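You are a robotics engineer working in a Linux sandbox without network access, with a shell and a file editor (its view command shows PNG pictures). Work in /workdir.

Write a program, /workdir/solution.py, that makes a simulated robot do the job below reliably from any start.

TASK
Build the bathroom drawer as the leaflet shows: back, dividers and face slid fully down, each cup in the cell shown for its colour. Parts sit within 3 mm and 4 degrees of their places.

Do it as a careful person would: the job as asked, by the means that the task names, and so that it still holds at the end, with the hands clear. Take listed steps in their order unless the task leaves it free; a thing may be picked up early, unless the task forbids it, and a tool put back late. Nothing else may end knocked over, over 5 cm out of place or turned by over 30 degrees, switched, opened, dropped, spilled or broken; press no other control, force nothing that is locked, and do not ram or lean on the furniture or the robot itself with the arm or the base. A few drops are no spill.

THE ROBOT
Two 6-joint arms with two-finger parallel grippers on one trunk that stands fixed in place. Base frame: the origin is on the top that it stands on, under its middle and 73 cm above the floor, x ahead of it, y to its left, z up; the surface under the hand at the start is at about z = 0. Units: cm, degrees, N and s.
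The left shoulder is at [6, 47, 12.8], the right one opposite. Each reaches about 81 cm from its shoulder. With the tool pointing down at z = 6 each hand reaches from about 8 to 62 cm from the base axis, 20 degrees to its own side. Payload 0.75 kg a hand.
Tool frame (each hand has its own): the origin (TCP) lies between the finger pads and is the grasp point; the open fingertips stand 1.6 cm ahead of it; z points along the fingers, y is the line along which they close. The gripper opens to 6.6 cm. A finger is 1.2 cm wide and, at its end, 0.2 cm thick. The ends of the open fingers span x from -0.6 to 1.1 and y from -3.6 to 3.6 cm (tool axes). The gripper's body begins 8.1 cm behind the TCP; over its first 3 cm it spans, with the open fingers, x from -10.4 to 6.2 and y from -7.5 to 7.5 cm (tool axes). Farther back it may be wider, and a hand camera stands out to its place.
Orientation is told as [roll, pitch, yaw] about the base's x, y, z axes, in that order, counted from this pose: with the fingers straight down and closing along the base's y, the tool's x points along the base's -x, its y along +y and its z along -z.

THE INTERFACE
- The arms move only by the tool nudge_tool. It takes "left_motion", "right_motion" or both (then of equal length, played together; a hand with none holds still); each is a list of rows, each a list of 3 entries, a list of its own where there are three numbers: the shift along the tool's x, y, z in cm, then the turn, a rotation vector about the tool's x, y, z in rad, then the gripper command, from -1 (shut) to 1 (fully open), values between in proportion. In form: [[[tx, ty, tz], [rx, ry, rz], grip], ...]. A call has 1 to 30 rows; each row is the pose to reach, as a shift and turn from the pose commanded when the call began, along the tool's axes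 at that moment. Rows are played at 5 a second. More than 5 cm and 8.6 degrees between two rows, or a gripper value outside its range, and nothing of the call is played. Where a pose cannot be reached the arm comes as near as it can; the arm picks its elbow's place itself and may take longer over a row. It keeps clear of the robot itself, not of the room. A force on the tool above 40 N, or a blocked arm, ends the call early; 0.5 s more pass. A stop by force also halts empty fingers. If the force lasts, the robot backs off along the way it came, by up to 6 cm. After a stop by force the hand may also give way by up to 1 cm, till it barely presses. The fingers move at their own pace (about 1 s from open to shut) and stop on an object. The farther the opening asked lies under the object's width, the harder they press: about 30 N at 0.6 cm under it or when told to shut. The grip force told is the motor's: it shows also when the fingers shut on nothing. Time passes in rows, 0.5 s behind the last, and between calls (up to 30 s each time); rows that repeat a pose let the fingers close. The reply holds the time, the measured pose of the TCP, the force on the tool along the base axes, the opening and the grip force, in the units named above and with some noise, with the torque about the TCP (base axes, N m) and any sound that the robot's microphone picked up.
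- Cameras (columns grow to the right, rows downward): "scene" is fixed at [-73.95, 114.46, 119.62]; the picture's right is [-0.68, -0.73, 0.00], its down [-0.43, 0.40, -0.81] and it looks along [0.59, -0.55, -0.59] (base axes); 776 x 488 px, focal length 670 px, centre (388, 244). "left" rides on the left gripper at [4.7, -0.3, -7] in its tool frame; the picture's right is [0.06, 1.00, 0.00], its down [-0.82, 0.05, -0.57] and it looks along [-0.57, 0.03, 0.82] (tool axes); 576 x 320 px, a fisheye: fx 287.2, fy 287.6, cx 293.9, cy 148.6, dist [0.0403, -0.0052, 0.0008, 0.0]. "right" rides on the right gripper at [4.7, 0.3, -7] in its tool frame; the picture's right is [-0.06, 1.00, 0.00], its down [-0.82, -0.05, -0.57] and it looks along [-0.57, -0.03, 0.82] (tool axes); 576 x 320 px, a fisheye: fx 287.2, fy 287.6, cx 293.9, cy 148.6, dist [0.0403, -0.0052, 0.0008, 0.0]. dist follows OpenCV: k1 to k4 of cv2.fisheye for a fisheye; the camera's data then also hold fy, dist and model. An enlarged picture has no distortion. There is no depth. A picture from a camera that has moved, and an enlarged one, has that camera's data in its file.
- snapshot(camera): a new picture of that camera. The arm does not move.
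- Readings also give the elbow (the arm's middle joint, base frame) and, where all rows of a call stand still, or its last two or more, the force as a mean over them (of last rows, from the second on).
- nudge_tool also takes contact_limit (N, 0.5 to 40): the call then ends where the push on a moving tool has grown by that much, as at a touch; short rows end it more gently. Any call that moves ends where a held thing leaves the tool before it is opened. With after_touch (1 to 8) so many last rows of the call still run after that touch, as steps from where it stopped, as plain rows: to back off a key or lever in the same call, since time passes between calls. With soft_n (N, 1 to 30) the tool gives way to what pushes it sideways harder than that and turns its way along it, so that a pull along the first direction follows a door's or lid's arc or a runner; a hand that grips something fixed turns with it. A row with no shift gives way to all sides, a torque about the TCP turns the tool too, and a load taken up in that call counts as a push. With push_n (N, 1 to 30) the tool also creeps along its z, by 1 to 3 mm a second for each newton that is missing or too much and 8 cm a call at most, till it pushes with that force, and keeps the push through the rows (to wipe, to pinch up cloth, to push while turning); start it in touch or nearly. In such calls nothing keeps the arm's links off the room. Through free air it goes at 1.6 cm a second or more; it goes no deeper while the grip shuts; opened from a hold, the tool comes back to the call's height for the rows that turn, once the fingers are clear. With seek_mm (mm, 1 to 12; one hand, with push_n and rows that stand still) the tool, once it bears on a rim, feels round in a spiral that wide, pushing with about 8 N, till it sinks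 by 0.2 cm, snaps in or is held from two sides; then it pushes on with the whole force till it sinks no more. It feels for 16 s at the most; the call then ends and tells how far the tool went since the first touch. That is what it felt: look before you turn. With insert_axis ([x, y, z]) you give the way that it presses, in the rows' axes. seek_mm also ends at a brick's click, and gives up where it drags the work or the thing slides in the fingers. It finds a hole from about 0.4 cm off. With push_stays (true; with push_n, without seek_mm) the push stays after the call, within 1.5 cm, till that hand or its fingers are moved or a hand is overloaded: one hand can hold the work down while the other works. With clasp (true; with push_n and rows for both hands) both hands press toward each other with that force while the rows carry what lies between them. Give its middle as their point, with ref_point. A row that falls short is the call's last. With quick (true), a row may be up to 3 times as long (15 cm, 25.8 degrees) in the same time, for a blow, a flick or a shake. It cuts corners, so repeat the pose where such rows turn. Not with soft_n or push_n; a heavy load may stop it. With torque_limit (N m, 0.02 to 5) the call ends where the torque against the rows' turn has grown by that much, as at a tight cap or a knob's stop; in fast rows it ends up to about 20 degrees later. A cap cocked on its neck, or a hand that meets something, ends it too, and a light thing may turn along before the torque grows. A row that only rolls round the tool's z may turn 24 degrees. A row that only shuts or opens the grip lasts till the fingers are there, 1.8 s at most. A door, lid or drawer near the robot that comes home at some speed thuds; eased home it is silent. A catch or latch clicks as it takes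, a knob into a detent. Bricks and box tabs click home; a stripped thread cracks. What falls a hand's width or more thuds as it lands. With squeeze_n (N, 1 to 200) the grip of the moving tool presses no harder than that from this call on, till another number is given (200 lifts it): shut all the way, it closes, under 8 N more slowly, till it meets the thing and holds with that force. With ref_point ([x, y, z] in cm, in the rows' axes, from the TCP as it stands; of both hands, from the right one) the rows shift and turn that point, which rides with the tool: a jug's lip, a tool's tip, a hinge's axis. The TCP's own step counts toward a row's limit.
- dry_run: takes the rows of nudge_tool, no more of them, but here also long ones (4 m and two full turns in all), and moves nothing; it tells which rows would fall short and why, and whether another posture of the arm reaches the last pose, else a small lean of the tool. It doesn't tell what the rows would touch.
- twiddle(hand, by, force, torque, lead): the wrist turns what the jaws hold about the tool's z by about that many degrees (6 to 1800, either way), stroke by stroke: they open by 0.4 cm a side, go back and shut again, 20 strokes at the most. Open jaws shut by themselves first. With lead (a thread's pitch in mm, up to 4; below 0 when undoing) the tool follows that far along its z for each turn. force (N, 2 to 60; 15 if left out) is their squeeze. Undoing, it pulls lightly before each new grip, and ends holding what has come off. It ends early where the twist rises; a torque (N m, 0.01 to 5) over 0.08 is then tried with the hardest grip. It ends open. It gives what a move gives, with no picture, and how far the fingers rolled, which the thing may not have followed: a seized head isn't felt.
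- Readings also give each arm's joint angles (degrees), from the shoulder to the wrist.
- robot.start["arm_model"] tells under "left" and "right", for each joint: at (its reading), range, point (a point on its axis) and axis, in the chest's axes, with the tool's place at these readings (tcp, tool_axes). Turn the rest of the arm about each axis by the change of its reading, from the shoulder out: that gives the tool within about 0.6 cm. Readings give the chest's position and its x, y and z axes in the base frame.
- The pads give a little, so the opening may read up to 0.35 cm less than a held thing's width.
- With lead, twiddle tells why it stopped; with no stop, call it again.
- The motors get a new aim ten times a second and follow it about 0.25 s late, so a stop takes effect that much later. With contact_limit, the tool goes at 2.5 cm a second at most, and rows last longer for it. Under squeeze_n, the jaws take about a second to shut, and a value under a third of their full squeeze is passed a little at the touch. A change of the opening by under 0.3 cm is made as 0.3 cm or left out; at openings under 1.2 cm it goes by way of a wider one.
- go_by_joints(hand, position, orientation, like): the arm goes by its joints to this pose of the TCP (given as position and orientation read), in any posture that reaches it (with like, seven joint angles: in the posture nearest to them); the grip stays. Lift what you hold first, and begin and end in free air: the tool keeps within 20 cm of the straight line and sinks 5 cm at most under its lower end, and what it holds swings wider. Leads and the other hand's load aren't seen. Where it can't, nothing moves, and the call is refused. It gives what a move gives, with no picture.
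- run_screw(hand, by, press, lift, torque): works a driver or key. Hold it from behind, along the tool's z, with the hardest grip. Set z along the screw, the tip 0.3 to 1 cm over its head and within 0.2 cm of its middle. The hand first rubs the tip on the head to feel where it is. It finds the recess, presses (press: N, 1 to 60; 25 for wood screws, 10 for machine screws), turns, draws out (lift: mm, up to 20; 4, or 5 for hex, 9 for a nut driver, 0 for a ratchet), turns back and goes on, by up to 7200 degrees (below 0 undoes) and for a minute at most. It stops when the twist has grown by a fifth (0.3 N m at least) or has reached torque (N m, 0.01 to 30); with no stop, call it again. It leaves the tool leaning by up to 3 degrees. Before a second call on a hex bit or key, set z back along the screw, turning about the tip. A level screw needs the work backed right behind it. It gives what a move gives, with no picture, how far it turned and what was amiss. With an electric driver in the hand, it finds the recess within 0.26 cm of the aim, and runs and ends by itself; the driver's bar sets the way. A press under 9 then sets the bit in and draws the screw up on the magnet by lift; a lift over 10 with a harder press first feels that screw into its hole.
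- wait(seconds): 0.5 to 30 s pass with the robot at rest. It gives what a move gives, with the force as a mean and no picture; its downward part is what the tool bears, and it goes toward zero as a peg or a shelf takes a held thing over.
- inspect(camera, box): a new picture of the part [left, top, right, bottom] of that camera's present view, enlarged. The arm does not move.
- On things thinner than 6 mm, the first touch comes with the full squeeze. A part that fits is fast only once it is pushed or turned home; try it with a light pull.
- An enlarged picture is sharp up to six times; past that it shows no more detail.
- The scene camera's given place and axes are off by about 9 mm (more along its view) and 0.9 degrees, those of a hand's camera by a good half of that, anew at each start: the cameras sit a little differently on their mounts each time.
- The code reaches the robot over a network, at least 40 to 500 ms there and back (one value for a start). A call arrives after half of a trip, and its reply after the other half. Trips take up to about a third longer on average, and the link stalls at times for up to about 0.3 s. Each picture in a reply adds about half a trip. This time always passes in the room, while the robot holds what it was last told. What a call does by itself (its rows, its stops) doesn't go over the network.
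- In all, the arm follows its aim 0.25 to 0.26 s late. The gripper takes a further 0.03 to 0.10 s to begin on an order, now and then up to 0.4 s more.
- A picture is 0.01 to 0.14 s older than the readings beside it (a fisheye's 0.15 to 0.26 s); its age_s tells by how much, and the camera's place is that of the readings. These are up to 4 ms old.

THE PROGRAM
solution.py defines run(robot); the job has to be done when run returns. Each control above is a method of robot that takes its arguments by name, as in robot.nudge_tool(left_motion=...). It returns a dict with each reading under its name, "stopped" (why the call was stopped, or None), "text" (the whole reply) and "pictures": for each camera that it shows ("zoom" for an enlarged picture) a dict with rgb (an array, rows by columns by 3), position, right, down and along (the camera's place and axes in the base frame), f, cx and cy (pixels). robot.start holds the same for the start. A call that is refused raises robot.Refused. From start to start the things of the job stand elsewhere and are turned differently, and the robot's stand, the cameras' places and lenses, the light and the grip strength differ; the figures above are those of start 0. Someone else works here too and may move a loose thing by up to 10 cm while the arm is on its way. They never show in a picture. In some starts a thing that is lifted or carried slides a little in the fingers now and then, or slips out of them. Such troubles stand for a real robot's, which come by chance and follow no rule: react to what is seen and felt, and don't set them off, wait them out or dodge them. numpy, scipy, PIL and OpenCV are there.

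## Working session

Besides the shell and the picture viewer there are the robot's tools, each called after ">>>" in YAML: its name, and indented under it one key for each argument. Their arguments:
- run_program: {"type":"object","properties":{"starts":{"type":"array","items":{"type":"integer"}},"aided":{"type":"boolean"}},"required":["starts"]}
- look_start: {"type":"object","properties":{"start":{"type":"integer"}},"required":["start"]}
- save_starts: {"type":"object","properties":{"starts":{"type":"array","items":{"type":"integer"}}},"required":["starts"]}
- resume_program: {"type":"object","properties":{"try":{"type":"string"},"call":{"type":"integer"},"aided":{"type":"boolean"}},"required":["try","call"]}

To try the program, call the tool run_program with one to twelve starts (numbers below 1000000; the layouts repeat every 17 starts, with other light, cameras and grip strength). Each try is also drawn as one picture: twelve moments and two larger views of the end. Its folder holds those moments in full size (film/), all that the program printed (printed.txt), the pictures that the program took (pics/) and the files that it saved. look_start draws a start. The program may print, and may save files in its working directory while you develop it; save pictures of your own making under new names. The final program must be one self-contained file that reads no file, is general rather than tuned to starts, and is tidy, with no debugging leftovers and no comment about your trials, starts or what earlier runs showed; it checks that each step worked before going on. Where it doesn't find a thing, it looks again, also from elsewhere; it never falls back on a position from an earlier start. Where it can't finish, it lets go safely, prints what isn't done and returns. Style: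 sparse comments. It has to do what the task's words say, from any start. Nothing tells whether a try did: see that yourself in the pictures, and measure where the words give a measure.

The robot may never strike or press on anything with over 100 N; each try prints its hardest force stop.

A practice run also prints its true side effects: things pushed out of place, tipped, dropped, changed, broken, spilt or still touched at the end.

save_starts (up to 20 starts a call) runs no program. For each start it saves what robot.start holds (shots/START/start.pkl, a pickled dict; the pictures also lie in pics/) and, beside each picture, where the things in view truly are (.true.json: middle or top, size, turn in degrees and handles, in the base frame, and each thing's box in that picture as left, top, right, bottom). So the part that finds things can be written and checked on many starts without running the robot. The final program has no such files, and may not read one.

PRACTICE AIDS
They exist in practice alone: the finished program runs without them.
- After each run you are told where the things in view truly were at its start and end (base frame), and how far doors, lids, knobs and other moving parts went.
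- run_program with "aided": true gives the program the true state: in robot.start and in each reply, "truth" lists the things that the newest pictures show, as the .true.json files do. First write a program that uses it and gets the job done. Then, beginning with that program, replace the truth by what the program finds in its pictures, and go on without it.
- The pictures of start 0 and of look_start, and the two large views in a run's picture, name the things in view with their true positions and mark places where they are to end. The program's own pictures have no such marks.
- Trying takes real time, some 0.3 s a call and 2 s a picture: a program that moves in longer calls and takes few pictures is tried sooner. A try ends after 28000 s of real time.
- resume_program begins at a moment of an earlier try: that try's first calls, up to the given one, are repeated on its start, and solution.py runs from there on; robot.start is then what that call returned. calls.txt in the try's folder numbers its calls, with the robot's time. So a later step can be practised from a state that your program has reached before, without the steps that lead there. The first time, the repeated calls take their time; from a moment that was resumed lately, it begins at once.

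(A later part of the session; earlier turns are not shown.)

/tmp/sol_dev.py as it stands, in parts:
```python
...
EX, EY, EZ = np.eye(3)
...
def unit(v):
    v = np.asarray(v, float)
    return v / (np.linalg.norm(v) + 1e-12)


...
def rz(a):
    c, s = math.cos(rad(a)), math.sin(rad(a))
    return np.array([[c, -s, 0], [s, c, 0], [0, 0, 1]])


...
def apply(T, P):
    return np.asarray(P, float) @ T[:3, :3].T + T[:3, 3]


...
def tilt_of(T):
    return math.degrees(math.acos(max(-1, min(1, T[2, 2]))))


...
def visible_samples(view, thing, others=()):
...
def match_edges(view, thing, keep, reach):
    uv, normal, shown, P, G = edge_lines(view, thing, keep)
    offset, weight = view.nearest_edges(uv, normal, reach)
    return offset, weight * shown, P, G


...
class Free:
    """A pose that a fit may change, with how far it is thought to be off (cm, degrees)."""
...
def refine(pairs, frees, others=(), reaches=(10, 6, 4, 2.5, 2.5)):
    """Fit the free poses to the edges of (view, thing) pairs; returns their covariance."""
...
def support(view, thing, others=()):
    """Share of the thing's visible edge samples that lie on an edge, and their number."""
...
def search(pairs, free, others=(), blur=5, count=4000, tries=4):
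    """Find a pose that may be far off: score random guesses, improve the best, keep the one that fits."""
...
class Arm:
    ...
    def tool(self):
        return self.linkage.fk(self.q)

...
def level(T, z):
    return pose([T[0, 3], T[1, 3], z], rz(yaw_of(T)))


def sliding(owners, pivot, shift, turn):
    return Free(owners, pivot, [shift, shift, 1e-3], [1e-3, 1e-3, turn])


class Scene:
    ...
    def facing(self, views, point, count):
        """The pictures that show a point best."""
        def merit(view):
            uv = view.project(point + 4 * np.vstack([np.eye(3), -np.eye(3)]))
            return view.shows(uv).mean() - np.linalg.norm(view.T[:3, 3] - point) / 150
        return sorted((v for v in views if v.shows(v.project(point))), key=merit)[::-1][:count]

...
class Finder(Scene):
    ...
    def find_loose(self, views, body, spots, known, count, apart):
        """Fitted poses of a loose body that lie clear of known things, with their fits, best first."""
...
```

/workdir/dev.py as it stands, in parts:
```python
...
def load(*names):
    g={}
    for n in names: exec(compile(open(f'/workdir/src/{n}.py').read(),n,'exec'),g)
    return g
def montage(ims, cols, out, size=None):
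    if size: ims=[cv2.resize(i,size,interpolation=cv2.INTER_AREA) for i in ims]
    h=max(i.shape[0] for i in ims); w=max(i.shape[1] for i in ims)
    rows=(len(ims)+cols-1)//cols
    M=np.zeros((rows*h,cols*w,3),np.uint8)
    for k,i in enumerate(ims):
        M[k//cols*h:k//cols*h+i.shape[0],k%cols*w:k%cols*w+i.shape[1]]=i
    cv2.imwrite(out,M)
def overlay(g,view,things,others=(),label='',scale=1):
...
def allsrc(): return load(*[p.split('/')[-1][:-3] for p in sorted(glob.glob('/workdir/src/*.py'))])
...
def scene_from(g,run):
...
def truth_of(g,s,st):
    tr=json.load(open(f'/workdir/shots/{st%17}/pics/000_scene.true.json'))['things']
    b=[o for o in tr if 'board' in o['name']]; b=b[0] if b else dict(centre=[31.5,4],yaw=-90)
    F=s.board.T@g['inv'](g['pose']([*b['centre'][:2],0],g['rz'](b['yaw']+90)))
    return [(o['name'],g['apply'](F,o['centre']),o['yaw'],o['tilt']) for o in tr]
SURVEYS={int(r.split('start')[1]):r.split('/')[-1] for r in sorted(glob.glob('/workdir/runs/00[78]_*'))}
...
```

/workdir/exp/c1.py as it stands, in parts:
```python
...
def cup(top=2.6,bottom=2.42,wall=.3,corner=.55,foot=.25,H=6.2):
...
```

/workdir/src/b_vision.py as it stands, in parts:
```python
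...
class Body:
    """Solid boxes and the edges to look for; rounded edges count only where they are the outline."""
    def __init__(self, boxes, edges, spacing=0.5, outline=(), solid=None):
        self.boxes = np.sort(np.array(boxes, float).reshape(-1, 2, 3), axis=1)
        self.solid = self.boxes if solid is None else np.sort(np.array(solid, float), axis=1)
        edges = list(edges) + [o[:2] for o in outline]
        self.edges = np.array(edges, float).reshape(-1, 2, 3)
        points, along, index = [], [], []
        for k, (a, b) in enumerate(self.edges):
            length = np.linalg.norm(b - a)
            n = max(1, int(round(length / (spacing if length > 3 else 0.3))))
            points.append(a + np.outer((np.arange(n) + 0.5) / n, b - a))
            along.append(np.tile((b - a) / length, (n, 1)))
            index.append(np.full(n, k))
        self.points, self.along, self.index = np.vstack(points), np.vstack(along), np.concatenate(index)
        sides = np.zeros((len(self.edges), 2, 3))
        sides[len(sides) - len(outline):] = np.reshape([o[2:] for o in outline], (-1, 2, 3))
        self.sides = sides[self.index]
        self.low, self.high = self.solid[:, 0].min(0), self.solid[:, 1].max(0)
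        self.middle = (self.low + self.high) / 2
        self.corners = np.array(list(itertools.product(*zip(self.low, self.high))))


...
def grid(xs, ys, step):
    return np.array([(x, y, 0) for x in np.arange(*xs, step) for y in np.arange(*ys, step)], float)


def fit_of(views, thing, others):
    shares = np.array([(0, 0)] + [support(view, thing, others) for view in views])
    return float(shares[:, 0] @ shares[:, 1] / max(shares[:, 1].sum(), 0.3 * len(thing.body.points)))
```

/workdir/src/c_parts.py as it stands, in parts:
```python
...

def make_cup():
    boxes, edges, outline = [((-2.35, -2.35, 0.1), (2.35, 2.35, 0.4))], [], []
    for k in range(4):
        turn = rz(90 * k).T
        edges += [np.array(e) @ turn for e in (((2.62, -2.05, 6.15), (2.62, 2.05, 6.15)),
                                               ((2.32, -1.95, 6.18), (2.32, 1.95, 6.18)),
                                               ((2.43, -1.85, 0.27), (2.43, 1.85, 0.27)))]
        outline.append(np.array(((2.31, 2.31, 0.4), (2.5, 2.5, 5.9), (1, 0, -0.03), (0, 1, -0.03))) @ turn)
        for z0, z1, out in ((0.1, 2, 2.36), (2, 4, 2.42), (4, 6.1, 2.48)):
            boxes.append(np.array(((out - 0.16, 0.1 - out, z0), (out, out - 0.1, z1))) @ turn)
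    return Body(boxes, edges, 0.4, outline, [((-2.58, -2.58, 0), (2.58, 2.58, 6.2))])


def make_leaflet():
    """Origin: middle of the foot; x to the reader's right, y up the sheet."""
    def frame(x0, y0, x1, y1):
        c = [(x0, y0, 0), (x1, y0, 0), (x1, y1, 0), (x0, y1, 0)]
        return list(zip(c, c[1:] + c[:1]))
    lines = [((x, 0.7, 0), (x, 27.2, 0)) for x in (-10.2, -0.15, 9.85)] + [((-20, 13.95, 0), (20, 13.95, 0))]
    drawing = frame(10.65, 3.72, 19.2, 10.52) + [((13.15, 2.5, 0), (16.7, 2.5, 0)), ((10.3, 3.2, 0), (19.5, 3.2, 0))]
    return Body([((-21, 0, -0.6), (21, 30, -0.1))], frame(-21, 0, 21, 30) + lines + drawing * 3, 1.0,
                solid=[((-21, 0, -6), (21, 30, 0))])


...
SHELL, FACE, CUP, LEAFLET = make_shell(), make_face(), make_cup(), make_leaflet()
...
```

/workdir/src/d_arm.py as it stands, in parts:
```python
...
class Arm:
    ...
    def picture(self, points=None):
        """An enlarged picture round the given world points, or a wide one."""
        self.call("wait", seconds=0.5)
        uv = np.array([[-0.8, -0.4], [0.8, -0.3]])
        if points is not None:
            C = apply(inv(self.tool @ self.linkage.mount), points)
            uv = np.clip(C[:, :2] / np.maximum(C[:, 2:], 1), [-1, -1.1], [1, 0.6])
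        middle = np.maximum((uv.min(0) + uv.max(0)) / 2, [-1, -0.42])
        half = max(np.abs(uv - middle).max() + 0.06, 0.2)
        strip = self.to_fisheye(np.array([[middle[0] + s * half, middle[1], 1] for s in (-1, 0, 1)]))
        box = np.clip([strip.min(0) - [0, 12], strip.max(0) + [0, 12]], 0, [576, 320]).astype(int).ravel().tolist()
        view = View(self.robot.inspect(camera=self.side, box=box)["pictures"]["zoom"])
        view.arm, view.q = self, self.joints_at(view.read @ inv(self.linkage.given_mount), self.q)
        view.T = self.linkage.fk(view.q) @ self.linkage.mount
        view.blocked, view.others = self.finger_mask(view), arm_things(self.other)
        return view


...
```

```bash
cd /workdir && cat src/i_job.py exp/harness.py exp/e7.py exp/c1.py dev.py build.py exp/t4.py
```

```text
# ---------------------------------------------------------------- building the drawer

def squared(grip, in_hand):
    """A part's pose in the hand once the pads have centred it and turned it flat between them."""
    D = in_hand @ grip.T
    return pose(D[:3, 3] * (1, 0, 1), ry(deg(math.atan2(D[0, 2], D[2, 2])))) @ inv(grip.T)


class Job(Finder):
    def goals(self):
        goals = [Goal("back", BACK, (0, BACK_ROW, FLOOR), (0, 180), RIM - FLOOR)]
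        goals += [Goal("long divider", LONG, (0, y, FLOOR), (0, 180), RIM - FLOOR) for y in LONG_ROWS[::-1]]
        goals += [Goal("short divider", SHORT, (x, MIDDLE_ROW, FLOOR), (90, 270), RIM - FLOOR) for x in (0, -PITCH, PITCH)]
        for (column, row), colour in sorted(self.pattern.items(), key=lambda c: -abs(c[0][0] - 1.5) - abs(c[0][1] - 1)):
            goals.append(Goal(colour + " cup", CUP, cell_middle(column, row), range(0, 360, 90), RIM - FLOOR, colour))
        return goals + [Goal("face", FACE, (0, 0, 0), (0,), RIM)]

    @property
    def drawer(self):
        return [self.shell] + [t for t in self.things if t.goal]

    def plan(self, goal, thing):
        """Cost and holds of the best way to bring a thing to its goal."""
        room = Room([self.stands] + [t for t in self.things if t is not thing])
        holds = list(itertools.product(self.arms, grips_of(goal.body)))
        firsts = {hold: picking(*hold, thing, room) for hold in holds}
        lasts = {hold: placing(*hold, goal, self.shell, room)[0] for hold in holds}
        direct = min(holds, key=lambda hold: firsts[hold] + lasts[hold])
        best = firsts[direct] + lasts[direct], [direct + (None,)]
        if best[0] > HANDOVER + 2:
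            usable = [[(cost, *hold) for hold, cost in costs.items() if cost < math.inf] for costs in (firsts, lasts)]
            chain = best_chain(goal.body, *usable, room, best[0])
            best = chain if chain[1] else best
        return best

    def close_on(self, arm, grip, thing):
        """Brings the open hand from in front of a thing into its grip and shuts it."""
        T = thing.T @ grip.T
        arm.move(backed(T, 3.2))
        arm.settle(backed(T, 3.2), 0.08)
        stopped = arm.move(T, 0.5, contact_limit=12)
        print("  closing in", stopped, np.round(gap(arm.tool, T), 2), arm.force)  #D
        if stopped:
            arm.move(backed(arm.tool, 4), touching=True)
            raise Trouble(f"the hand met something on its way to the {thing.name}")
        arm.settle(T, 0.06)
        arm.set_grip(0, 12 if thing.body is CUP else 200)
        print("  gripped", arm.width, grip.width, np.round(gap(arm.tool, T), 2), arm.force)  #D
        if not grip.width - 0.45 < arm.width < grip.width + 0.4:
            arm.set_grip(grip.opening)
            arm.move(backed(arm.tool, 5))
            raise Trouble(f"the {thing.name} is not in the fingers")
        arm.held, arm.in_hand, arm.grip = thing, squared(grip, inv(arm.tool) @ thing.T), grip

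    def let_go(self, arm, opening):
        arm.held = None
        arm.set_grip(opening)
        arm.move(backed(arm.tool, 4))

    def pick(self, arm, grip, thing):
        self.park(arm.other)
        self.go(arm, arm.linkage.ik(backed(thing.T @ grip.T, 6)), 1.5)
        arm.set_grip(grip.opening)
        if self.refit([self.sighted(arm, [thing])], thing, 0.15, 0.7) < 0.4:
            raise Trouble(f"the {thing.name} is not where it was")
        self.close_on(arm, grip, thing)
        for height in (8, 6, 4):
            if arm.line(arm.tool, shifted(arm.tool, height * EZ)):
                stopped = arm.move(shifted(arm.tool, height * EZ), 0.7)
                print("  lifted", stopped, arm.width, arm.force)  #D
                break

    def measure(self, arm, with_drawer=True):
        """Finds how the part sits in the hand, and where the drawer is, by both cameras."""
        part, drawer = arm.held, self.drawer
        far = self.sighted(arm.other, [part] + [self.shell] * with_drawer)
        views = [far] + ([self.sighted(arm, [part])] if with_drawer else [])
        others = self.things + far.others
        axes = arm.tool[:3, :3]
        before = self.shell.T, part.T  #D
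        if with_drawer:
            search([(v, t) for v in views for t in drawer], sliding(drawer, self.shell.middle, 0.25, 0.8), others, 5, 500, 2)
        search([(far, part)], Free(part, arm.tool[:3, 3], [0.3, 0.1, 0.3], [1, 4, 1], axes), others, 6, 2000, 3)
        frees = [Free(v, v.arm.tool[:3, 3], 0.08, 0.2) for v in views] + [Free(part, arm.tool[:3, 3], 0.3, 2, axes)]
        frees += [sliding(drawer, self.shell.middle, 0.3, 1)] * with_drawer
        refine([(v, t) for v in views for t in [part, self.board] + drawer * with_drawer], frees, others, (4, 2.5, 2.5))
        arm.in_hand = inv(arm.tool) @ part.T
        fits = fit_of([far], part, others), fit_of(views, self.shell, others)
        dbg(views, [part] + drawer, others, f"measure {fits[0]:.2f} {fits[1]:.2f} shell moved {delta(before[0], self.shell.T)} slid {delta(arm.tool, part.T @ inv(before[1]) @ arm.tool)} in shell {delta(self.shell.T @ getattr(arm, 'seat', np.eye(4)), part.T)}")  #D
        return fits[0]

    def hand_over(self, giver, grip, meeting_pose):
        taker, part = giver.other, giver.held
        self.go(giver, giver.linkage.ik(meeting_pose @ inv(giver.in_hand)), 2)
        self.go_to_best(taker, self.vantages(taker, [part]))
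        self.measure(giver, False)
        taker.set_grip(grip.opening)
        self.go(taker, taker.linkage.ik(backed(part.T @ grip.T, 6)), 1.5)
        self.close_on(taker, grip, part)
        self.let_go(giver, giver.grip.opening)
        self.park(giver)

    def put_in(self, arm, goal):
        part, grip = arm.held, arm.grip
        room = Room([self.stands] + [t for t in self.things if t is not part])
        _, seat, release = placing(arm, grip, goal, self.shell, room)
        arm.seat = seat  #D

        def tool_at(up, ahead=0.0):
            return self.shell.T @ shifted(seat, (0, -ahead, up)) @ inv(arm.in_hand)

        self.go(arm, arm.linkage.ik(tool_at(goal.lift + 1.5)), 1.2)
        swept = [t for T in (tool_at(release), backed(tool_at(release), 4)) for t in arm_things(arm, arm.linkage.ik(T, 0))]
        self.go_to_best(arm.other, self.vantages(arm.other, [part, self.shell], swept))
        if part.body is FACE:
            way = [(goal.lift + 0.5, 0.5), (6, 0.4), (6, -0.03), (4, 0)]
        else:
            way = [(goal.lift + 0.4, 0), (goal.lift - 1.0, 0)] + [(3.7, 0)] * (part.body is SHORT)
        for up, ahead in way:
            self.measure(arm)
            free = up > goal.lift or ahead > 0
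            stopped = arm.move(tool_at(up, ahead), 0.35, touching=not free)
            if free:
                arm.settle(tool_at(up, ahead), 0.03)
            print("  stage", up, stopped, delta(tool_at(up, ahead) @ arm.in_hand, part.T), arm.force)  #D
        self.measure(arm)
        stopped = arm.move(tool_at(release - 0.15), 0.4, touching=True, contact_limit=25)
        print("  down", stopped, delta(tool_at(release) @ arm.in_hand, part.T), arm.force)  #D
        self.measure(arm)
        self.let_go(arm, parting(grip))
        part.T, part.goal = self.shell.T @ seat, goal
        view = self.sighted(arm.other, [self.shell])
        self.refit([view], part, 0.1, 1)
        print("  seated", delta(self.shell.T @ seat, part.T))  #D
        part.T = self.shell.T @ seat
        self.park(arm.other)

    def fit_part(self, goal):
        parts = [t for t in self.things if t.body is goal.body and t.colour == goal.colour and not t.goal]
        (cost, steps), thing = min(((self.plan(goal, t), t) for t in parts), key=lambda p: p[0][0])
        if cost == math.inf:
            raise Trouble(f"no way was found to bring the {goal.name} to its place")
        print(goal.name, round(cost, 1), [(a.side, g.T[:3, 3].round(1).tolist(), round(180 - tilt_of(g.T))) for a, g, _ in steps])  #D
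        self.examine(thing)
        self.pick(*steps[0][:2], thing)
        for arm, grip, meeting_pose in steps[1:]:
            self.hand_over(arm.other, grip, meeting_pose)
        self.put_in(steps[-1][0], goal)

    def build(self):
        for k, goal in enumerate(self.goals()):
            if k < sum(bool(t.goal) for t in self.things):  #D
                continue  #D
            checkpoint(self, goal.name)  #D
            self.fit_part(goal)
        for arm in self.arms:
            self.park(arm)


def run(robot):
    job = Job(robot)
    job.take_stock()
    job.build()


# ---- development harness: records every call, saves overlays and checkpoints
import pickle, time as _time, json as _json, os as _os, traceback as _tb
class Recorder:
    def __init__(s, robot):
        s._r=robot; s.start=robot.start; s.Refused=robot.Refused; s.log=[]; s.t0=_time.time(); s.first=0; s.clock=0
    def __getattr__(s,name):
        def f(**kw):
            try: r=getattr(s._r,name)(**kw)
            except s.Refused as e:
                s.log.append((name,kw,e.args)); print('REFUSED',name,str(e)[:150]); raise
            q=dict(r); q['pictures']={k:{a:(b if a!='rgb' else cv2.imencode('.png',b,[cv2.IMWRITE_PNG_COMPRESSION,1])[1]) for a,b in p.items()} for k,p in (r.get('pictures') or {}).items()}
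            s.clock=r.get('clock',s.clock)
            if r.get('stopped'): print('  STOP',len(s.log)+s.first,name,str(r['stopped'])[:160])
            odd={k:v for k,v in r.items() if 'sound' in k or 'hear' in k}
            if odd: print('  SOUND',len(s.log)+s.first,odd)
            s.log.append((name,kw,q)); return r
        return f
    def save(s,extra=None): pickle.dump((s.start,s.log,extra),open('rec.pkl','wb'))
def delta(A,B):
    D=inv(A)@B; return '['+' '.join(f'{10*v:.1f}' for v in D[:3,3])+'mm '+' '.join(f'{v:.1f}' for v in deg(rotvec(D[:3,:3])))+'d]'
_N=[0]
def dbg(views,things,others,label):
    ims=[]
    for view in views:
        im=np.ascontiguousarray(view.rgb[...,::-1])
        for t in things:
            keep=visible_samples(view,t,others)
            if len(keep)<3: continue
            off,w,P,G=match_edges(view,t,keep,2.5)
            for p,o,ww in zip(view.project(P),off,w):
                cv2.circle(im,(int(round(p[0]*4)),int(round(p[1]*4))),4,(0,255,0) if ww>0 and abs(o)<1.2 else (0,0,255),-1,cv2.LINE_AA,2)
        ims.append(im)
    _N[0]+=1; im=np.hstack(ims); cv2.putText(im,f'{_N[0]} '+label[:40],(4,16),0,0.55,(255,255,0),1,cv2.LINE_AA)
    _os.makedirs('d',exist_ok=True); cv2.imwrite(f'd/{_N[0]:03d}.jpg',im); print(f'  #{_N[0]}',label)
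_CONST=dict(SHELL=SHELL,FACE=FACE,CUP=CUP,LEAFLET=LEAFLET,LONG=LONG,SHORT=SHORT,BACK=BACK,BOARD=BOARD)
class _P(pickle.Pickler):
    def persistent_id(s,o):
        if isinstance(o,Recorder): return 'robot'
        if isinstance(o,type) and globals().get(o.__name__) is o and not o.__module__.startswith(('scipy','numpy')): return 'class:'+o.__name__
        for k,v in _CONST.items():
            if o is v: return k
class _U(pickle.Unpickler):
    def persistent_load(s,k): return REC if k=='robot' else globals()[k.replace('class:','')]
def checkpoint(job,name):
    n=len(REC.log)+REC.first; print(f'== call {n} t={REC.clock} {name}')
    keep=job.views
    if name!='surveyed': job.views=[]
    for v in job.views: v.maps={}
    with open(f'ck{n}.pkl','wb') as f: _P(f).dump((name,job))
    job.views=keep
_run=run
def run(robot):
    global REC
    np.set_printoptions(precision=2,suppress=True,linewidth=170)
    REC=Recorder(robot)
    try:
        if robot.start.get('clock',0)>1:
            folder,n=open('/workdir/resume.txt').read().split(); REC.first=int(n)
            name,job=_U(open(f'/workdir/runs/{folder}/ck{n}.pkl','rb')).load()
            if name=='surveyed': job.find_parts()
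            job.build()
        else: _run(REC)
    except Exception: print(_tb.format_exc()[-900:])
    finally:
        REC.save(); print('calls',len(REC.log),'pics',sum(c[0]=='inspect' for c in REC.log),'t',REC.clock,'real',round(_time.time()-REC.t0),'cpu',round(_time.process_time()))

def put_in(self, arm, goal):
    part, grip = arm.held, arm.grip
    room = Room([self.stands] + [t for t in self.things if t is not part])
    _, seat, release = placing(arm, grip, goal, self.shell, room); arm.seat = seat
    def tool_at(up, dx=0, dy=0, yaw=0): return self.shell.T @ seat @ pose((dx,dy,up),rz(yaw)) @ inv(arm.in_hand)
    self.go(arm, arm.linkage.ik(tool_at(goal.lift + 2.5)), 1.2)
    swept = [t for T in (tool_at(release), backed(tool_at(release), 4)) for t in arm_things(arm, arm.linkage.ik(T, 0))]
    self.go_to_best(arm.other, self.vantages(arm.other, [part, self.shell], swept))
    self.measure(arm)
    short=part.body is SHORT
    top,low=(2.9,1.2) if short else (6.9,5.4)
    if short:
        arm.move(tool_at(6.9)); arm.settle(tool_at(6.9),.06,4); self.measure(arm)
        P=arm.line(arm.tool,tool_at(3.2),.2); arm.shiver(P,[1.1]*len(P)); self.measure(arm)
    offs=[(0,0,0),(0,.15,0),(0,-.15,0),(0,0,1.5 if short else .7)]+([] if short else [(.15,0,0),(-.12,.1,0)])
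    for variant in ('plain','shiver1.1','shiver1.5','soft'):
        for off in offs:
            if not arm.anchored: arm.anchor()
            arm.move(tool_at(top,*off),.3); arm.settle(tool_at(top,*off),.08,1)
            before=delta(self.shell.T@seat,part.T); h0=arm.in_hand
            P=arm.line(tool_at(top,*off),tool_at(low,*off),.07)
            if variant=='plain': st=arm.follow(P,True)
            elif variant=='soft': st=arm.follow(P,True,soft_n=1); arm.guess_aim()
            else: st=arm.shiver(P+P[-1:]*4,[float(variant[6:])]*len(P)+[.9,.7,.5,0])
            F=arm.force; self.measure(arm)
            print('TRIAL',variant,off,'before',before,'after',delta(self.shell.T@seat,part.T),'turned %.1f'%gap(h0,arm.in_hand)[1],F,st)
            P=arm.line(arm.tool,shifted(arm.tool,(top-low+.3)*EZ),.25); arm.shiver(P,[1.1]*len(P))
            if gap(h0,arm.in_hand)[1]>1: self.measure(arm)
    raise Trouble('done')
Job.put_in=put_in
import sys; sys.path[:0]=['/workdir']
from dev import *
g=harness(); globals().update({k:v for k,v in g.items() if not k.startswith('__')})
def cup(top=2.6,bottom=2.42,wall=.3,corner=.55,foot=.25,H=6.2):
    lean=(top-bottom)/H; outline=[]; boxes=[((-2.2,-2.2,.1),(2.2,2.2,.4))]
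    def rounded(a,b,r,n0,n1,facets):
        ns=[unit(np.array(n0)*np.cos(t)+np.array(n1)*np.sin(t)) for t in np.linspace(0,np.pi/2,2*facets+1)]
        return [np.array([a+r*ns[k+1],b+r*ns[k+1],ns[k],ns[k+2]]) for k in range(0,2*facets,2)]
    A=np.array; r=wall/2; out=(1,0,-lean)
    one=rounded(A((top-r,.55-top,H-r)),A((top-r,top-.55,H-r)),r,out,EZ,2)+rounded(A((top-r,.55-top,H-r)),A((top-r,top-.55,H-r)),r,(-1,0,lean),EZ,2)
    one+=rounded(A((bottom-foot,.6-bottom,foot)),A((bottom-foot,bottom-.6,foot)),foot,out,-EZ,2)
    one+=rounded(A((bottom-corner+.4*lean,)*2+(.4,)),A((top-corner-.3*lean,)*2+(H-.3,)),corner,out,(0,1,-lean),3)
    for k in range(4):
        turn=rz(90*k).T; outline+=[o@turn for o in one]
        for z0,z1,o in((.2,2,2.3),(2,4,2.38),(4,6.1,2.46)): boxes.append(np.array(((o-.1,.15-o,z0),(o,o-.15,z1)))@turn)
    return Body(boxes,[],.4,outline,[((-2.58,-2.58,0),(2.58,2.58,6.2))])
data=[]
for run,n,ks in(('009_start9',70,None),('009_start11',65,None)):
    job=restore_job(g,run,n); V=views_in(g,job,run)
    cups=[t for t in job.things if t.body is CUP]
    tr=truth_of(g,job,int(run.split('start')[1]))
    for c in cups:
        vs=[v for k,v in V.items() if k>52 and v.f>800 and np.abs(v.project(c.middle)-288).max()<90]
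        vs+=job.facing([v for k,v in V.items() if k<50],c.middle,2)
        t=min([t for t in tr if 'cup' in t[0]],key=lambda t:np.linalg.norm(t[1]-c.middle))
        if t[3]==0: c.T=pose([t[1][0],t[1][1],1.2],rz(t[2]))
        data.append((vs[:-2],c,[o for o in job.things if o is not c],t))
B=cup()
for vs,c,o,t in data:
    c.body=B; search([(v,c) for v in vs],Free(c,c.middle,.2,2),o,8,2000); refine([(v,c) for v in vs],[Free(c,c.middle,.2,2)],o,(10,8,6,4))
def resid(p):
    B=cup(2.6,*p); tot=0
    for vs,c,o,t in data:
        c.body=B; refine([(v,c) for v in vs],[Free(c,c.middle,.3,3)],o,(6,4))
        for v in vs:
            keep=visible_samples(v,c,o); off,w,_,_=match_edges(v,c,keep,5); tot+=np.mean(np.sqrt(w)*np.exp(-(off/2)**2))
    return tot/sum(len(d[0]) for d in data)
p=np.array([2.42,.3,.55,.25,6.2]); best=resid(p)
for it in range(5):
    for j,s in enumerate([.03,.03,.08,.08,.04]):
        for sg in(1,-1):
            q=p.copy(); q[j]+=sg*s/(1+it//3); r=resid(q)
            if r>best: p,best=q,r; break
    print(p,best)
resid(p); ims=[]
for vs,c,o,t in data:
    print(c.middle,t[1],round(tilt_of(c.T)),t[3],[round(support(v,c,o)[0],2) for v in vs],[support(v,c,o)[1] for v in vs]); ims.append(overlay(g,vs[0],[c],o))
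montage(ims,4,'view/m.png',(400,400))
import pickle, json, glob, sys, time
import numpy as np, cv2
np.set_printoptions(precision=3,suppress=True,linewidth=170)
def load(*names):
    g={}
    for n in names: exec(compile(open(f'/workdir/src/{n}.py').read(),n,'exec'),g)
    return g
def montage(ims, cols, out, size=None):
    if size: ims=[cv2.resize(i,size,interpolation=cv2.INTER_AREA) for i in ims]
    h=max(i.shape[0] for i in ims); w=max(i.shape[1] for i in ims)
    rows=(len(ims)+cols-1)//cols
    M=np.zeros((rows*h,cols*w,3),np.uint8)
    for k,i in enumerate(ims):
        M[k//cols*h:k//cols*h+i.shape[0],k%cols*w:k%cols*w+i.shape[1]]=i
    cv2.imwrite(out,M)
def overlay(g,view,things,others=(),label='',scale=1):
    im=np.ascontiguousarray(view.rgb[...,::-1])
    if scale!=1: im=cv2.resize(im,None,fx=scale,fy=scale,interpolation=cv2.INTER_CUBIC)
    for t in things:
        keep=g['visible_samples'](view,t,others)
        if len(keep)<3: continue
        off,w,P,G=g['match_edges'](view,t,keep,2.5)
        for uv,o,ww in zip(view.project(P),off,w):
            c=(0,255,0) if ww>0 and abs(o)<1.2 else (0,0,255)
            p=(uv+0.5)*scale-0.5
            cv2.circle(im,(int(round(p[0]*4)),int(round(p[1]*4))),4,c,-1,cv2.LINE_AA,2)
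    cv2.putText(im,label,(4,16),0,0.55,(255,255,0),1,cv2.LINE_AA)
    return im
def allsrc(): return load(*[p.split('/')[-1][:-3] for p in sorted(glob.glob('/workdir/src/*.py'))])
def decode(p):
    p=dict(p); p['rgb']=cv2.imdecode(p['rgb'],1); return p
def scene_from(g,run):
    start,log,X=pickle.load(open(f'/workdir/runs/{run}/rec.pkl','rb'))
    class R: pass
    R.start=start; s=g['Scene'](R); arms={a.side:a for a in s.arms}
    for a in s.arms: a.linkage=g['Linkage'](a.given,a.linkage.given_mount,X['errors'][a.side]); a.q=a.linkage.ik(g['pose']([24,34*np.sign(a.given.shoulder[1]),30],g['DOWN']))
    B={'board':'BOARD','back':'BACK','long divider':'LONG','short divider':'SHORT','face':'FACE','shell':'SHELL','leaflet':'LEAFLET'}
    s.things=[g['Thing'](g[B.get(n,'CUP')],T,n) for n,T in X['things']]; s.board=s.things[0]; s.shell=[t for t in s.things if t.name=='shell'][0]
    pics=[c[2]['pictures']['zoom'] for c in log if c[0]=='inspect']
    for side,read,T,q,others in X['views']:
        p=[p for p in pics if np.abs(p['position']-read[:3,3]).max()<1e-6][0]
        v=g['View'](decode(p)); v.T=T; v.q=q; v.arm=arms[side]; v.blocked=v.arm.finger_mask(v); v.others=[g['lump'](b,T) for b,T in others]; s.views.append(v)
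    s.mounts={a:(a.linkage.mount,g['whitener'](np.zeros((6,6)),.05,.3)) for a in s.arms}
    return s
def truth_of(g,s,st):
    tr=json.load(open(f'/workdir/shots/{st%17}/pics/000_scene.true.json'))['things']
    b=[o for o in tr if 'board' in o['name']]; b=b[0] if b else dict(centre=[31.5,4],yaw=-90)
    F=s.board.T@g['inv'](g['pose']([*b['centre'][:2],0],g['rz'](b['yaw']+90)))
    return [(o['name'],g['apply'](F,o['centre']),o['yaw'],o['tilt']) for o in tr]
SURVEYS={int(r.split('start')[1]):r.split('/')[-1] for r in sorted(glob.glob('/workdir/runs/00[78]_*'))}
def harness():
    import subprocess; subprocess.run([sys.executable,'/workdir/build.py','harness','--to','/tmp/sol_dev.py'])
    g={'__name__':'sol'}; exec(compile(open('/tmp/sol_dev.py').read(),'/tmp/sol_dev.py','exec'),g); return g
def restore_job(g,run,n):
    class R: pass
    g['REC']=R()
    return g['_U'](open(f'/workdir/runs/{run}/ck{n}.pkl','rb')).load()[1]
def views_in(g,job,run,first=0):
    """call number -> View with the pose that the job's calibration gives"""
    start,log,X=pickle.load(open(f'/workdir/runs/{run}/rec.pkl','rb')); out={}; last=start
    for n,(name,kw,r) in enumerate(log):
        if name=='inspect':
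            for a in job.arms: a.note(last)
            arm=getattr(job,kw['camera']); v=g['View'](decode(r['pictures']['zoom']))
            v.arm,v.q=arm,arm.joints_at(v.read@g['inv'](arm.linkage.given_mount),arm.q); v.T=arm.linkage.fk(v.q)@arm.linkage.mount
            v.blocked,v.others=arm.finger_mask(v),g['arm_things'](arm.other); out[n+1+first]=v
        elif isinstance(r,dict) and 'clock' in r: last=r
    return out
import sys,glob
parts=sorted(glob.glob('/workdir/src/*.py'))
args=sys.argv[1:]; out='/workdir/solution.py'
if '--to' in args: out=args[-1]; args=args[:-2]
text=''.join(open(p).read() for p in parts+[f'/workdir/exp/{a}.py' for a in args])
if not args: text=''.join(l for l in text.splitlines(True) if not l.rstrip().endswith('#D'))
open(out,'w').write(text)
import sys; sys.path[:0]=['/workdir']
from dev import *
g=allsrc(); globals().update({k:v for k,v in g.items() if not k.startswith('__')})
FA=pickle.load(open('exp/faces.pkl','rb'))
def layout(st):
    class R: start=pickle.load(open(f'shots/{st}/start.pkl','rb'))
    s=Scene(R); s.unseen=[]
    tr=json.load(open(f'shots/{st}/pics/000_scene.true.json'))['things']
    b=[o for o in tr if 'board' in o['name']]; b=b[0] if b else dict(centre=[31.5,4],yaw=-90)
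    s.board=Thing(BOARD,pose([*b['centre'][:2],0],rz(b['yaw']+90)),'board')
    s.things=[s.board]+[Thing(body,s.board.T@pose([x,y,1.2]),n) for n,body,(x,y) in RACKS]
    if st in FA: s.things[-1].T=s.board.T@FA[st]
    for o in tr:
        c=np.array(o['centre'])
        if 'shell' in o['name']: s.shell=Thing(SHELL,pose([c[0],c[1],1.2],rz(o['yaw']))@pose([0,-10.05,0]),'shell'); s.things.append(s.shell)
        if 'leaflet' in o['name']: s.things.append(Thing(LEAFLET,pose([47.27,c[1],.33],ry(-60)@rz(-90)),'leaflet'))
        if 'cup' in o['name']:
            R=rz(o['yaw'])@ry(o['tilt'] if o['tilt']>45 else 0); s.things.append(Thing(CUP,pose(c-R@CUP.middle,R),'cup'))
    return s
def desc(arm,g,body):
    d=g.T[:3,2]; return f"{arm.side[0]}({g.T[0,3]:.0f},{g.T[2,3]:.0f};{deg(np.arccos(-d[2])):.0f})"
if __name__=='__main__':
  print({k:len(grips_of(b)) for k,b in dict(L=LONG,S=SHORT,B=BACK,F=FACE,C=CUP).items()})
  for st in [int(a) for a in sys.argv[1:]] or range(17):
    s=layout(st); t0=time.time()
    goals=[Goal('B',BACK,(0,19.2,.6),(0,180),6.4)]+[Goal('L',LONG,(0,y,.6),(0,180),6.4) for y in LONG_ROWS]+[Goal('S',SHORT,(x,9.975,.6),(90,270),6.4) for x in (-6.05,0,6.05)]
    goals+=[Goal('C',CUP,cell_middle(*c),(0,90,180,270),6.4) for c in((0,0),(3,2),(0,2),(3,0))]+[Goal('F',FACE,(0,0,0),(0,),7)]
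    done=[]; line=f'{st}:'
    for goal in goals:
        thing=[t for t in s.things if t.body is goal.body and t not in done][0]
        room=Room([s.stands]+[t for t in s.things if t is not thing])
        P={(a,gr):picking(a,gr,thing,room) for a in s.arms for gr in grips_of(goal.body)}
        Q={(a,gr):placing(a,gr,goal,s.shell,room)[0] for a in s.arms for gr in grips_of(goal.body)}
        k=min(P,key=lambda k:P[k]+Q[k]); c=P[k]+Q[k]; txt=desc(*k,goal.body)
        if c>4:
            c2,steps=best_chain(goal.body,[(v,*k) for k,v in P.items() if v<99],[(v,*k) for k,v in Q.items() if v<99],room)
            if steps and c2<c: c=c2; txt='>'.join(desc(a,gr,goal.body) for a,gr,_ in steps)
        if c>99: txt=f'NONE(p{min(P.values()):.0f},q{min(Q.values()):.0f})'
        line+=f' {goal.name}{c:.0f}'+(':'+txt if c>2.5 else '')
        thing.T=s.shell.T@goal.poses[0]; done.append(thing)
    print(line,f'{time.time()-t0:.0f}s')
```

View /workdir/start0/pics/000_scene.png

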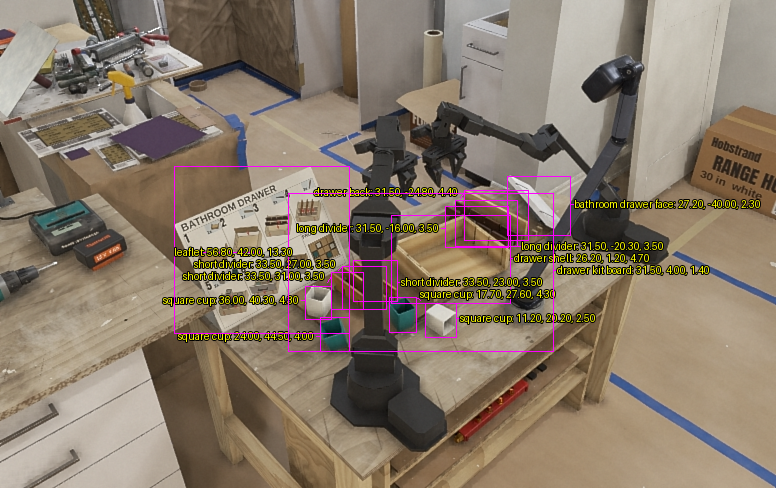

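```bash
cd /workdir && python -c "
import json
for st in (0,9):
  for o in json.load(open(f'shots/{st}/pics/000_scene.true.json'))['things']:
    if 'cup' in o['name'] or 'face' in o['name']: print(o)
"; cat > exp/c2.py <<'EOF'
exec(open('/workdir/exp/c1.py').read().split('B=cup()')[0])
def cup2(top,bottom,wall,corner,foot,H): return cup(top,bottom,wall,corner,foot,H)
B=cup(2.6,2.42,.33,.55,.33,6.2)
for vs,c,o,t in data:
    c.body=B; search([(v,c) for v in vs],Free(c,c.middle,.2,2),o,8,2000); refine([(v,c) for v in vs],[Free(c,c.middle,.2,2)],o,(10,8,6,4))
    print(c.middle-t[1],tilt_of(c.T),t[3],[round(support(v,c,o)[0],2) for v in vs],[round(np.linalg.norm(v.T[:3,3]-c.middle)) for v in vs])
use=[d for d in data if d[3][3]==0]
for vs,c,o,t in use: c.T=level(c.T,1.2)
def resid(p):
    B=cup(*p); tot=0
    for vs,c,o,t in use:
        c.body=B; refine([(v,c) for v in vs],[sliding(c,c.middle,.3,3)]+[Free(v,v.arm.tool[:3,3],.02,.02) for v in vs][:0],o,(10,6,4))
        for v in vs:
            keep=visible_samples(v,c,o); off,w,_,_=match_edges(v,c,keep,8); tot+=np.mean(np.sqrt(w)*np.exp(-(off/3)**2))
    return tot/sum(len(d[0]) for d in use)
p=np.array([2.64,2.46,.33,.55,.33,6.3]); best=resid(p)
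for it in range(7):
    for j,s in enumerate([.03,.03,.03,.08,.08,.05]):
        for sg in(1,-1):
            q=p.copy(); q[j]+=sg*s/(1+it//3); r=resid(q)
            if r>best: p,best=q,r; break
    print(p,best)
resid(p); ims=[]
for vs,c,o,t in use:
    print(c.middle-t[1],[round(support(v,c,o)[0],2) for v in vs],[support(v,c,o)[1] for v in vs]); ims.append(overlay(g,vs[0],[c],o))
montage(ims,4,'view/m.png',(400,400))
EOF
python exp/c2.py
```

```text
{'name': 'square cup', 'centre': [24.0, 44.5, 4.0], 'size': [5.2, 5.2, 6.2], 'yaw': 149.0, 'tilt': 18, 'foot_top_z': [-0.1, 8.0], 'box': [320, 317, 349, 351]}
{'name': 'square cup', 'centre': [11.2, 20.2, 2.5], 'size': [5.2, 5.2, 6.2], 'yaw': -177.0, 'tilt': 88, 'foot_top_z': [-0.2, 5.3], 'box': [425, 303, 456, 337]}
{'name': 'square cup', 'centre': [36.0, 40.3, 4.3], 'size': [5.2, 5.2, 6.2], 'yaw': -154.0, 'tilt': 0, 'foot_top_z': [1.2, 7.4], 'box': [305, 286, 331, 319]}
{'name': 'square cup', 'centre': [17.7, 27.6, 4.3], 'size': [5.2, 5.2, 6.2], 'yaw': -13.0, 'tilt': 0, 'foot_top_z': [1.2, 7.4], 'box': [389, 297, 416, 332]}
{'name': 'bathroom drawer face', 'centre': [27.2, -40.0, 2.3], 'size': [28.0, 4.1, 9.5], 'yaw': -26.0, 'tilt': 124, 'foot_top_z': [-2.1, 6.6], 'box': [507, 176, 570, 235]}
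{'name': 'square cup', 'centre': [18.2, 38.5, 4.3], 'size': [5.2, 5.2, 6.2], 'yaw': -138.0, 'tilt': 0, 'foot_top_z': [1.2, 7.4], 'box': [165, 191, 202, 231]}
{'name': 'square cup', 'centre': [17.4, 27.7, 4.3], 'size': [5.2, 5.2, 6.2], 'yaw': -129.0, 'tilt': 0, 'foot_top_z': [1.2, 7.4], 'box': [194, 216, 229, 258]}
{'name': 'square cup', 'centre': [35.4, 40.9, 4.3], 'size': [5.2, 5.2, 6.2], 'yaw': -64.0, 'tilt': 0, 'foot_top_z': [1.2, 7.4], 'box': [230, 152, 264, 191]}
{'name': 'square cup', 'centre': [27.7, 38.5, 4.3], 'size': [5.2, 5.2, 6.2], 'yaw': -90.0, 'tilt': 0, 'foot_top_z': [1.2, 7.4], 'box': [205, 170, 242, 212]}
{'name': 'bathroom drawer face', 'centre': [27.1, -34.5, 6.0], 'size': [28.0, 4.1, 9.5], 'yaw': 2.0, 'tilt': 0, 'foot_top_z': [1.2, 10.7], 'box': [440, 353, 511, 467]}
[0.074 0.047 0.273] 0.06758913776475835 0 [0.91] [19]
[-0.113  0.034  0.166] 1.5082464712110404 0 [0.7] [20]
[0.045 0.199 0.26 ] 0.40820839148628685 0 [0.93] [18]
[0.105 0.127 0.297] 0.1999506623699452 0 [0.88] [21]
[-0.098 -0.049  0.261] 0.17554995254084507 0 [0.9] [17]
[-0.061  0.127  0.279] 23.828417828956407 24 [0.8] [20]
[-0.032  0.006  0.268] 88.24932758288773 88 [0.9] [21]
[0.041 0.154 0.276] 0.3216997163012197 0 [0.93] [19]
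[2.64 2.43 0.33 0.55 0.33 6.3 ] 0.8858889162528674
[2.64 2.43 0.33 0.55 0.33 6.3 ] 0.8858889162528674
[2.64 2.43 0.33 0.55 0.33 6.3 ] 0.8858889162528674
[2.64  2.43  0.345 0.55  0.37  6.3  ] 0.8897380417684704
[2.64  2.43  0.345 0.55  0.37  6.3  ] 0.8897380417684704
[2.64  2.43  0.345 0.55  0.37  6.3  ] 0.8897380417684704
[2.64  2.43  0.335 0.55  0.37  6.3  ] 0.8921406186272267
[-0.003  0.05  -0.003] [0.82] [86]
[-0.026 -0.005 -0.002] [0.41] [86]
[-0.004  0.088  0.002] [0.94] [86]
[0.019 0.063 0.   ] [0.86] [86]
[-0.026 -0.003 -0.003] [0.87] [87]
[-0.014  0.035  0.003] [0.9] [86]
```

```bash
cd /workdir && python - <<'EOF'
import re
p='src/c_parts.py'; s=open(p).read()
a=s.index('def make_cup'); b=s.index('def make_leaflet')
s=s[:a]+'''def rounded_edge(a, b, radius, first, last, facets):
    """Outline edges of a quarter round that runs from a to b between two faces with these normals."""
    normals = [unit(np.multiply(first, math.cos(t)) + np.multiply(last, math.sin(t)))
               for t in np.linspace(0, math.pi / 2, 2 * facets + 1)]
    return [np.array([a + radius * n, b + radius * n, before, after])
            for before, n, after in zip(normals[::2], normals[1::2], normals[2::2])]


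def make_cup():
    """Origin: middle of the bottom."""
    lip, out = ((2.47, -2.09, 6.13), (2.47, 2.09, 6.13)), np.array([1, 0, -0.033])
    outline = rounded_edge(*lip, 0.17, out, EZ, 2) + rounded_edge(*lip, 0.17, -out, EZ, 2)
    outline += rounded_edge((2.06, -1.83, 0.37), (2.06, 1.83, 0.37), 0.37, out, -EZ, 2)
    outline += rounded_edge((1.89, 1.89, 0.4), (2.08, 2.08, 6), 0.55, out, rz(90) @ out, 3)
    wall = [np.array(((x - 0.1, 0.15 - x, z0), (x, x - 0.15, z1)))
            for z0, z1, x in ((0.2, 2, 2.3), (2, 4, 2.39), (4, 6.15, 2.48))]
    turns = [rz(90 * k).T for k in range(4)]
    return Body([((-2.2, -2.2, 0.1), (2.2, 2.2, 0.4))] + [box @ turn for turn in turns for box in wall], [], 0.4,
                [edge @ turn for turn in turns for edge in outline], [((-2.58, -2.58, 0), (2.58, 2.58, 6.2))])


'''+s[b:]
open(p,'w').write(s)
p='src/b_vision.py'; s=open(p).read()
s=s.replace('''        self.sides = sides[self.index]
''','''        self.sides = sides[self.index]
        self.enough = (0.11 if len(outline) else 0.3) * len(self.points)
''')
s=s.replace('''max(shares[:, 1].sum(), 0.3 * len(thing.body.points))''','''max(shares[:, 1].sum(), thing.body.enough)''')
open(p,'w').write(s)
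p='src/d_arm.py'; s=open(p).read()
s=s.replace('''        uv = np.array([[-0.8, -0.4], [0.8, -0.3]])
''','''        uv, least = np.array([[-0.8, -0.4], [0.8, -0.3]]), 0.2
''').replace('''[-1, -1.1], [1, 0.6])
''','''[-1, -1.1], [1, 0.6])
            least = np.clip(9 / C[:, 2].mean(), 0.2, 0.8)
''').replace("+ 0.06, 0.2)","+ 0.06, least)")
open(p,'w').write(s)
EOF
cat exp/t2.py; cat > exp/t5.py <<'EOF'
import sys; sys.path[:0]=['/workdir']
from dev import *
g=allsrc(); globals().update({k:v for k,v in g.items() if not k.startswith('__')})
print(len(CUP.points),CUP.enough)
for st,run in SURVEYS.items():
    if sys.argv[1:] and str(st) not in sys.argv[1:]: continue
    s=scene_from(g,run); s.__class__=Finder; t0=time.time()
    s.things=[t for t in s.things if t.body is not CUP]
    near=apply(s.board.T,[-5,26,3]); views=s.facing(s.views,near,7)
    spots=grid((max(near[0]-30,3),min(near[0]+30,52)),(near[1]-30,near[1]+30),.8)
    F=s.find_loose(views,CUP,spots,s.things,7,4); tr=[t for t in truth_of(g,s,st) if 'cup' in t[0]]; out=[]; seen=[]
    for fit,t in F:
        if all(np.linalg.norm(t.middle-m)>4 for m in seen):
            seen.append(t.middle); d=min(tr,key=lambda o:np.linalg.norm(o[1]-t.middle))
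            out.append(f'{fit:.2f}/{np.linalg.norm(d[1]-t.middle):.1f}/{tilt_of(t.T):.0f}:{d[3]}')
    print(st,' '.join(out),f'{time.time()-t0:.0f}s')
EOF
python exp/t5.py
```

```text
import sys; sys.path[:0]=['/workdir']
from dev import *
g=allsrc(); globals().update({k:v for k,v in g.items() if not k.startswith('__')})
np.set_printoptions(precision=1)
for st in [int(a) for a in sys.argv[1:]] or sorted(SURVEYS):
    s=scene_from(g,SURVEYS[st]); tr=truth_of(g,s,st); t0=time.time()
    old=s.shell.T; s.find_shell(s.views); 
    for v in s.views: v.T=v.arm.linkage.fk(v.q)@v.arm.linkage.mount
    s.adjust()
    sh=[t for t in tr if 'shell' in t[0]][0]
    print(st,'shell err',np.round(10*(apply(s.shell.T,[0,10.05,3.5])-sh[1]),1),'moved',np.round(gap(old,s.shell.T),2),'fit %.2f'%fit_of(s.views,s.shell,s.things),'misfit',s.calibrate().max().round(1),round(time.time()-t0,1))
    t0=time.time()
    rests=[resting(CUP,rz(a)) for a in range(0,90,15)]+[resting(CUP,rz(a)@ry(88)) for a in range(0,360,15)]
    views=[v for v in s.views if v.arm is s.left]
    F=s.find_loose(views,CUP,rests,grid((6,48),(0,56),0.8),s.things,7,4)
    cups=[t for t in tr if 'cup' in t[0]]; line=''; seen=[]
    for fit,t in F:
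        d=[np.linalg.norm(t.middle-c[1]) for c in cups]; k=int(np.argmin(d))
        dup=any(np.linalg.norm(t.middle-m)<3.5 for m in seen); seen.append(t.middle)
        if dup and d[k]>3: continue
        if dup:
            if abs(tilt_of(t.T)-cups[k][3])>15: line+=f' [{k}:{fit:.2f} t{tilt_of(t.T):.0f}]'
        elif d[k]<3: line+=f' {k}:{fit:.2f} d{d[k]:.1f} t{tilt_of(t.T):.0f}/{cups[k][3]}'
        else: line+=f' X:{fit:.2f}'
    print('  ',line,round(time.time()-t0,1))
400 44.0
0 0.98/0.0/0:0 0.92/0.1/87:88 0.82/0.3/17:18 0.78/0.1/1:0 0.37/5.8/88:0 0.36/5.5/6:18 13s
3 0.85/0.1/88:88 0.85/0.1/0:0 0.78/0.0/0:0 0.68/0.2/2:0 0.39/5.6/86:0 0.34/5.9/81:0 0.30/13.9/4:0 13s
1 0.93/0.1/0:0 0.79/0.0/0:0 0.79/0.2/1:0 0.69/0.1/1:0 0.52/12.5/102:0 0.46/5.1/86:0 12s
10 0.96/0.1/0:0 0.85/0.1/87:88 0.78/0.1/1:0 0.76/0.1/22:22 0.57/20.7/94:0 12s
11 0.95/0.1/0:0 0.87/0.1/0:0 0.85/0.1/87:88 0.77/0.1/24:24 0.72/4.3/91:0 0.66/8.7/90:0 0.54/16.1/91:0 11s
12 0.86/0.2/0:0 0.85/0.1/0:0 0.83/0.1/88:88 0.77/0.1/0:0 0.43/20.5/97:0 0.41/18.5/91:0 0.41/5.9/90:0 12s
13 0.91/0.1/0:0 0.83/0.1/1:0 0.73/0.3/1:0 0.58/22.7/83:0 0.57/0.3/3:0 0.46/10.0/94:0 0.40/13.2/88:0 12s
14 0.86/0.0/0:0 0.82/0.1/20:20 0.82/0.1/1:0 0.78/0.1/0:0 0.49/15.2/97:0 0.39/5.4/92:0 0.39/10.7/3:0 11s
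15 0.87/0.2/0:0 0.86/0.2/0:0 0.79/0.2/1:0 0.75/0.2/0:0 0.44/19.1/89:0 0.40/14.3/12:0 0.36/5.8/87:0 12s
16 0.86/0.1/1:0 0.79/0.1/0:0 0.63/0.1/0:0 0.61/0.0/0:0 0.43/17.5/93:0 0.43/14.4/99:0 0.34/4.6/4:0 11s
4 0.97/0.1/0:0 0.87/0.1/0:0 0.85/0.0/90:88 0.82/0.1/0:0 0.63/14.3/88:0 0.39/10.7/98:0 11s
5 0.84/0.0/0:0 0.80/0.1/1:0 0.76/0.1/19:19 0.54/10.0/5:0 0.52/10.4/102:0 0.47/12.7/90:0 0.46/16.2/21:0 12s
6 0.81/0.1/1:0 0.81/0.1/88:88 0.66/0.1/1:0 0.64/0.0/1:0 0.48/18.1/96:0 0.41/12.5/88:0 0.38/9.3/2:0 0.37/13.7/85:0 11s
9 0.90/0.0/0:0 0.88/0.0/0:0 0.78/0.2/0:0 0.75/0.1/0:0 0.46/22.2/87:0 0.35/4.9/2:0 11s
```

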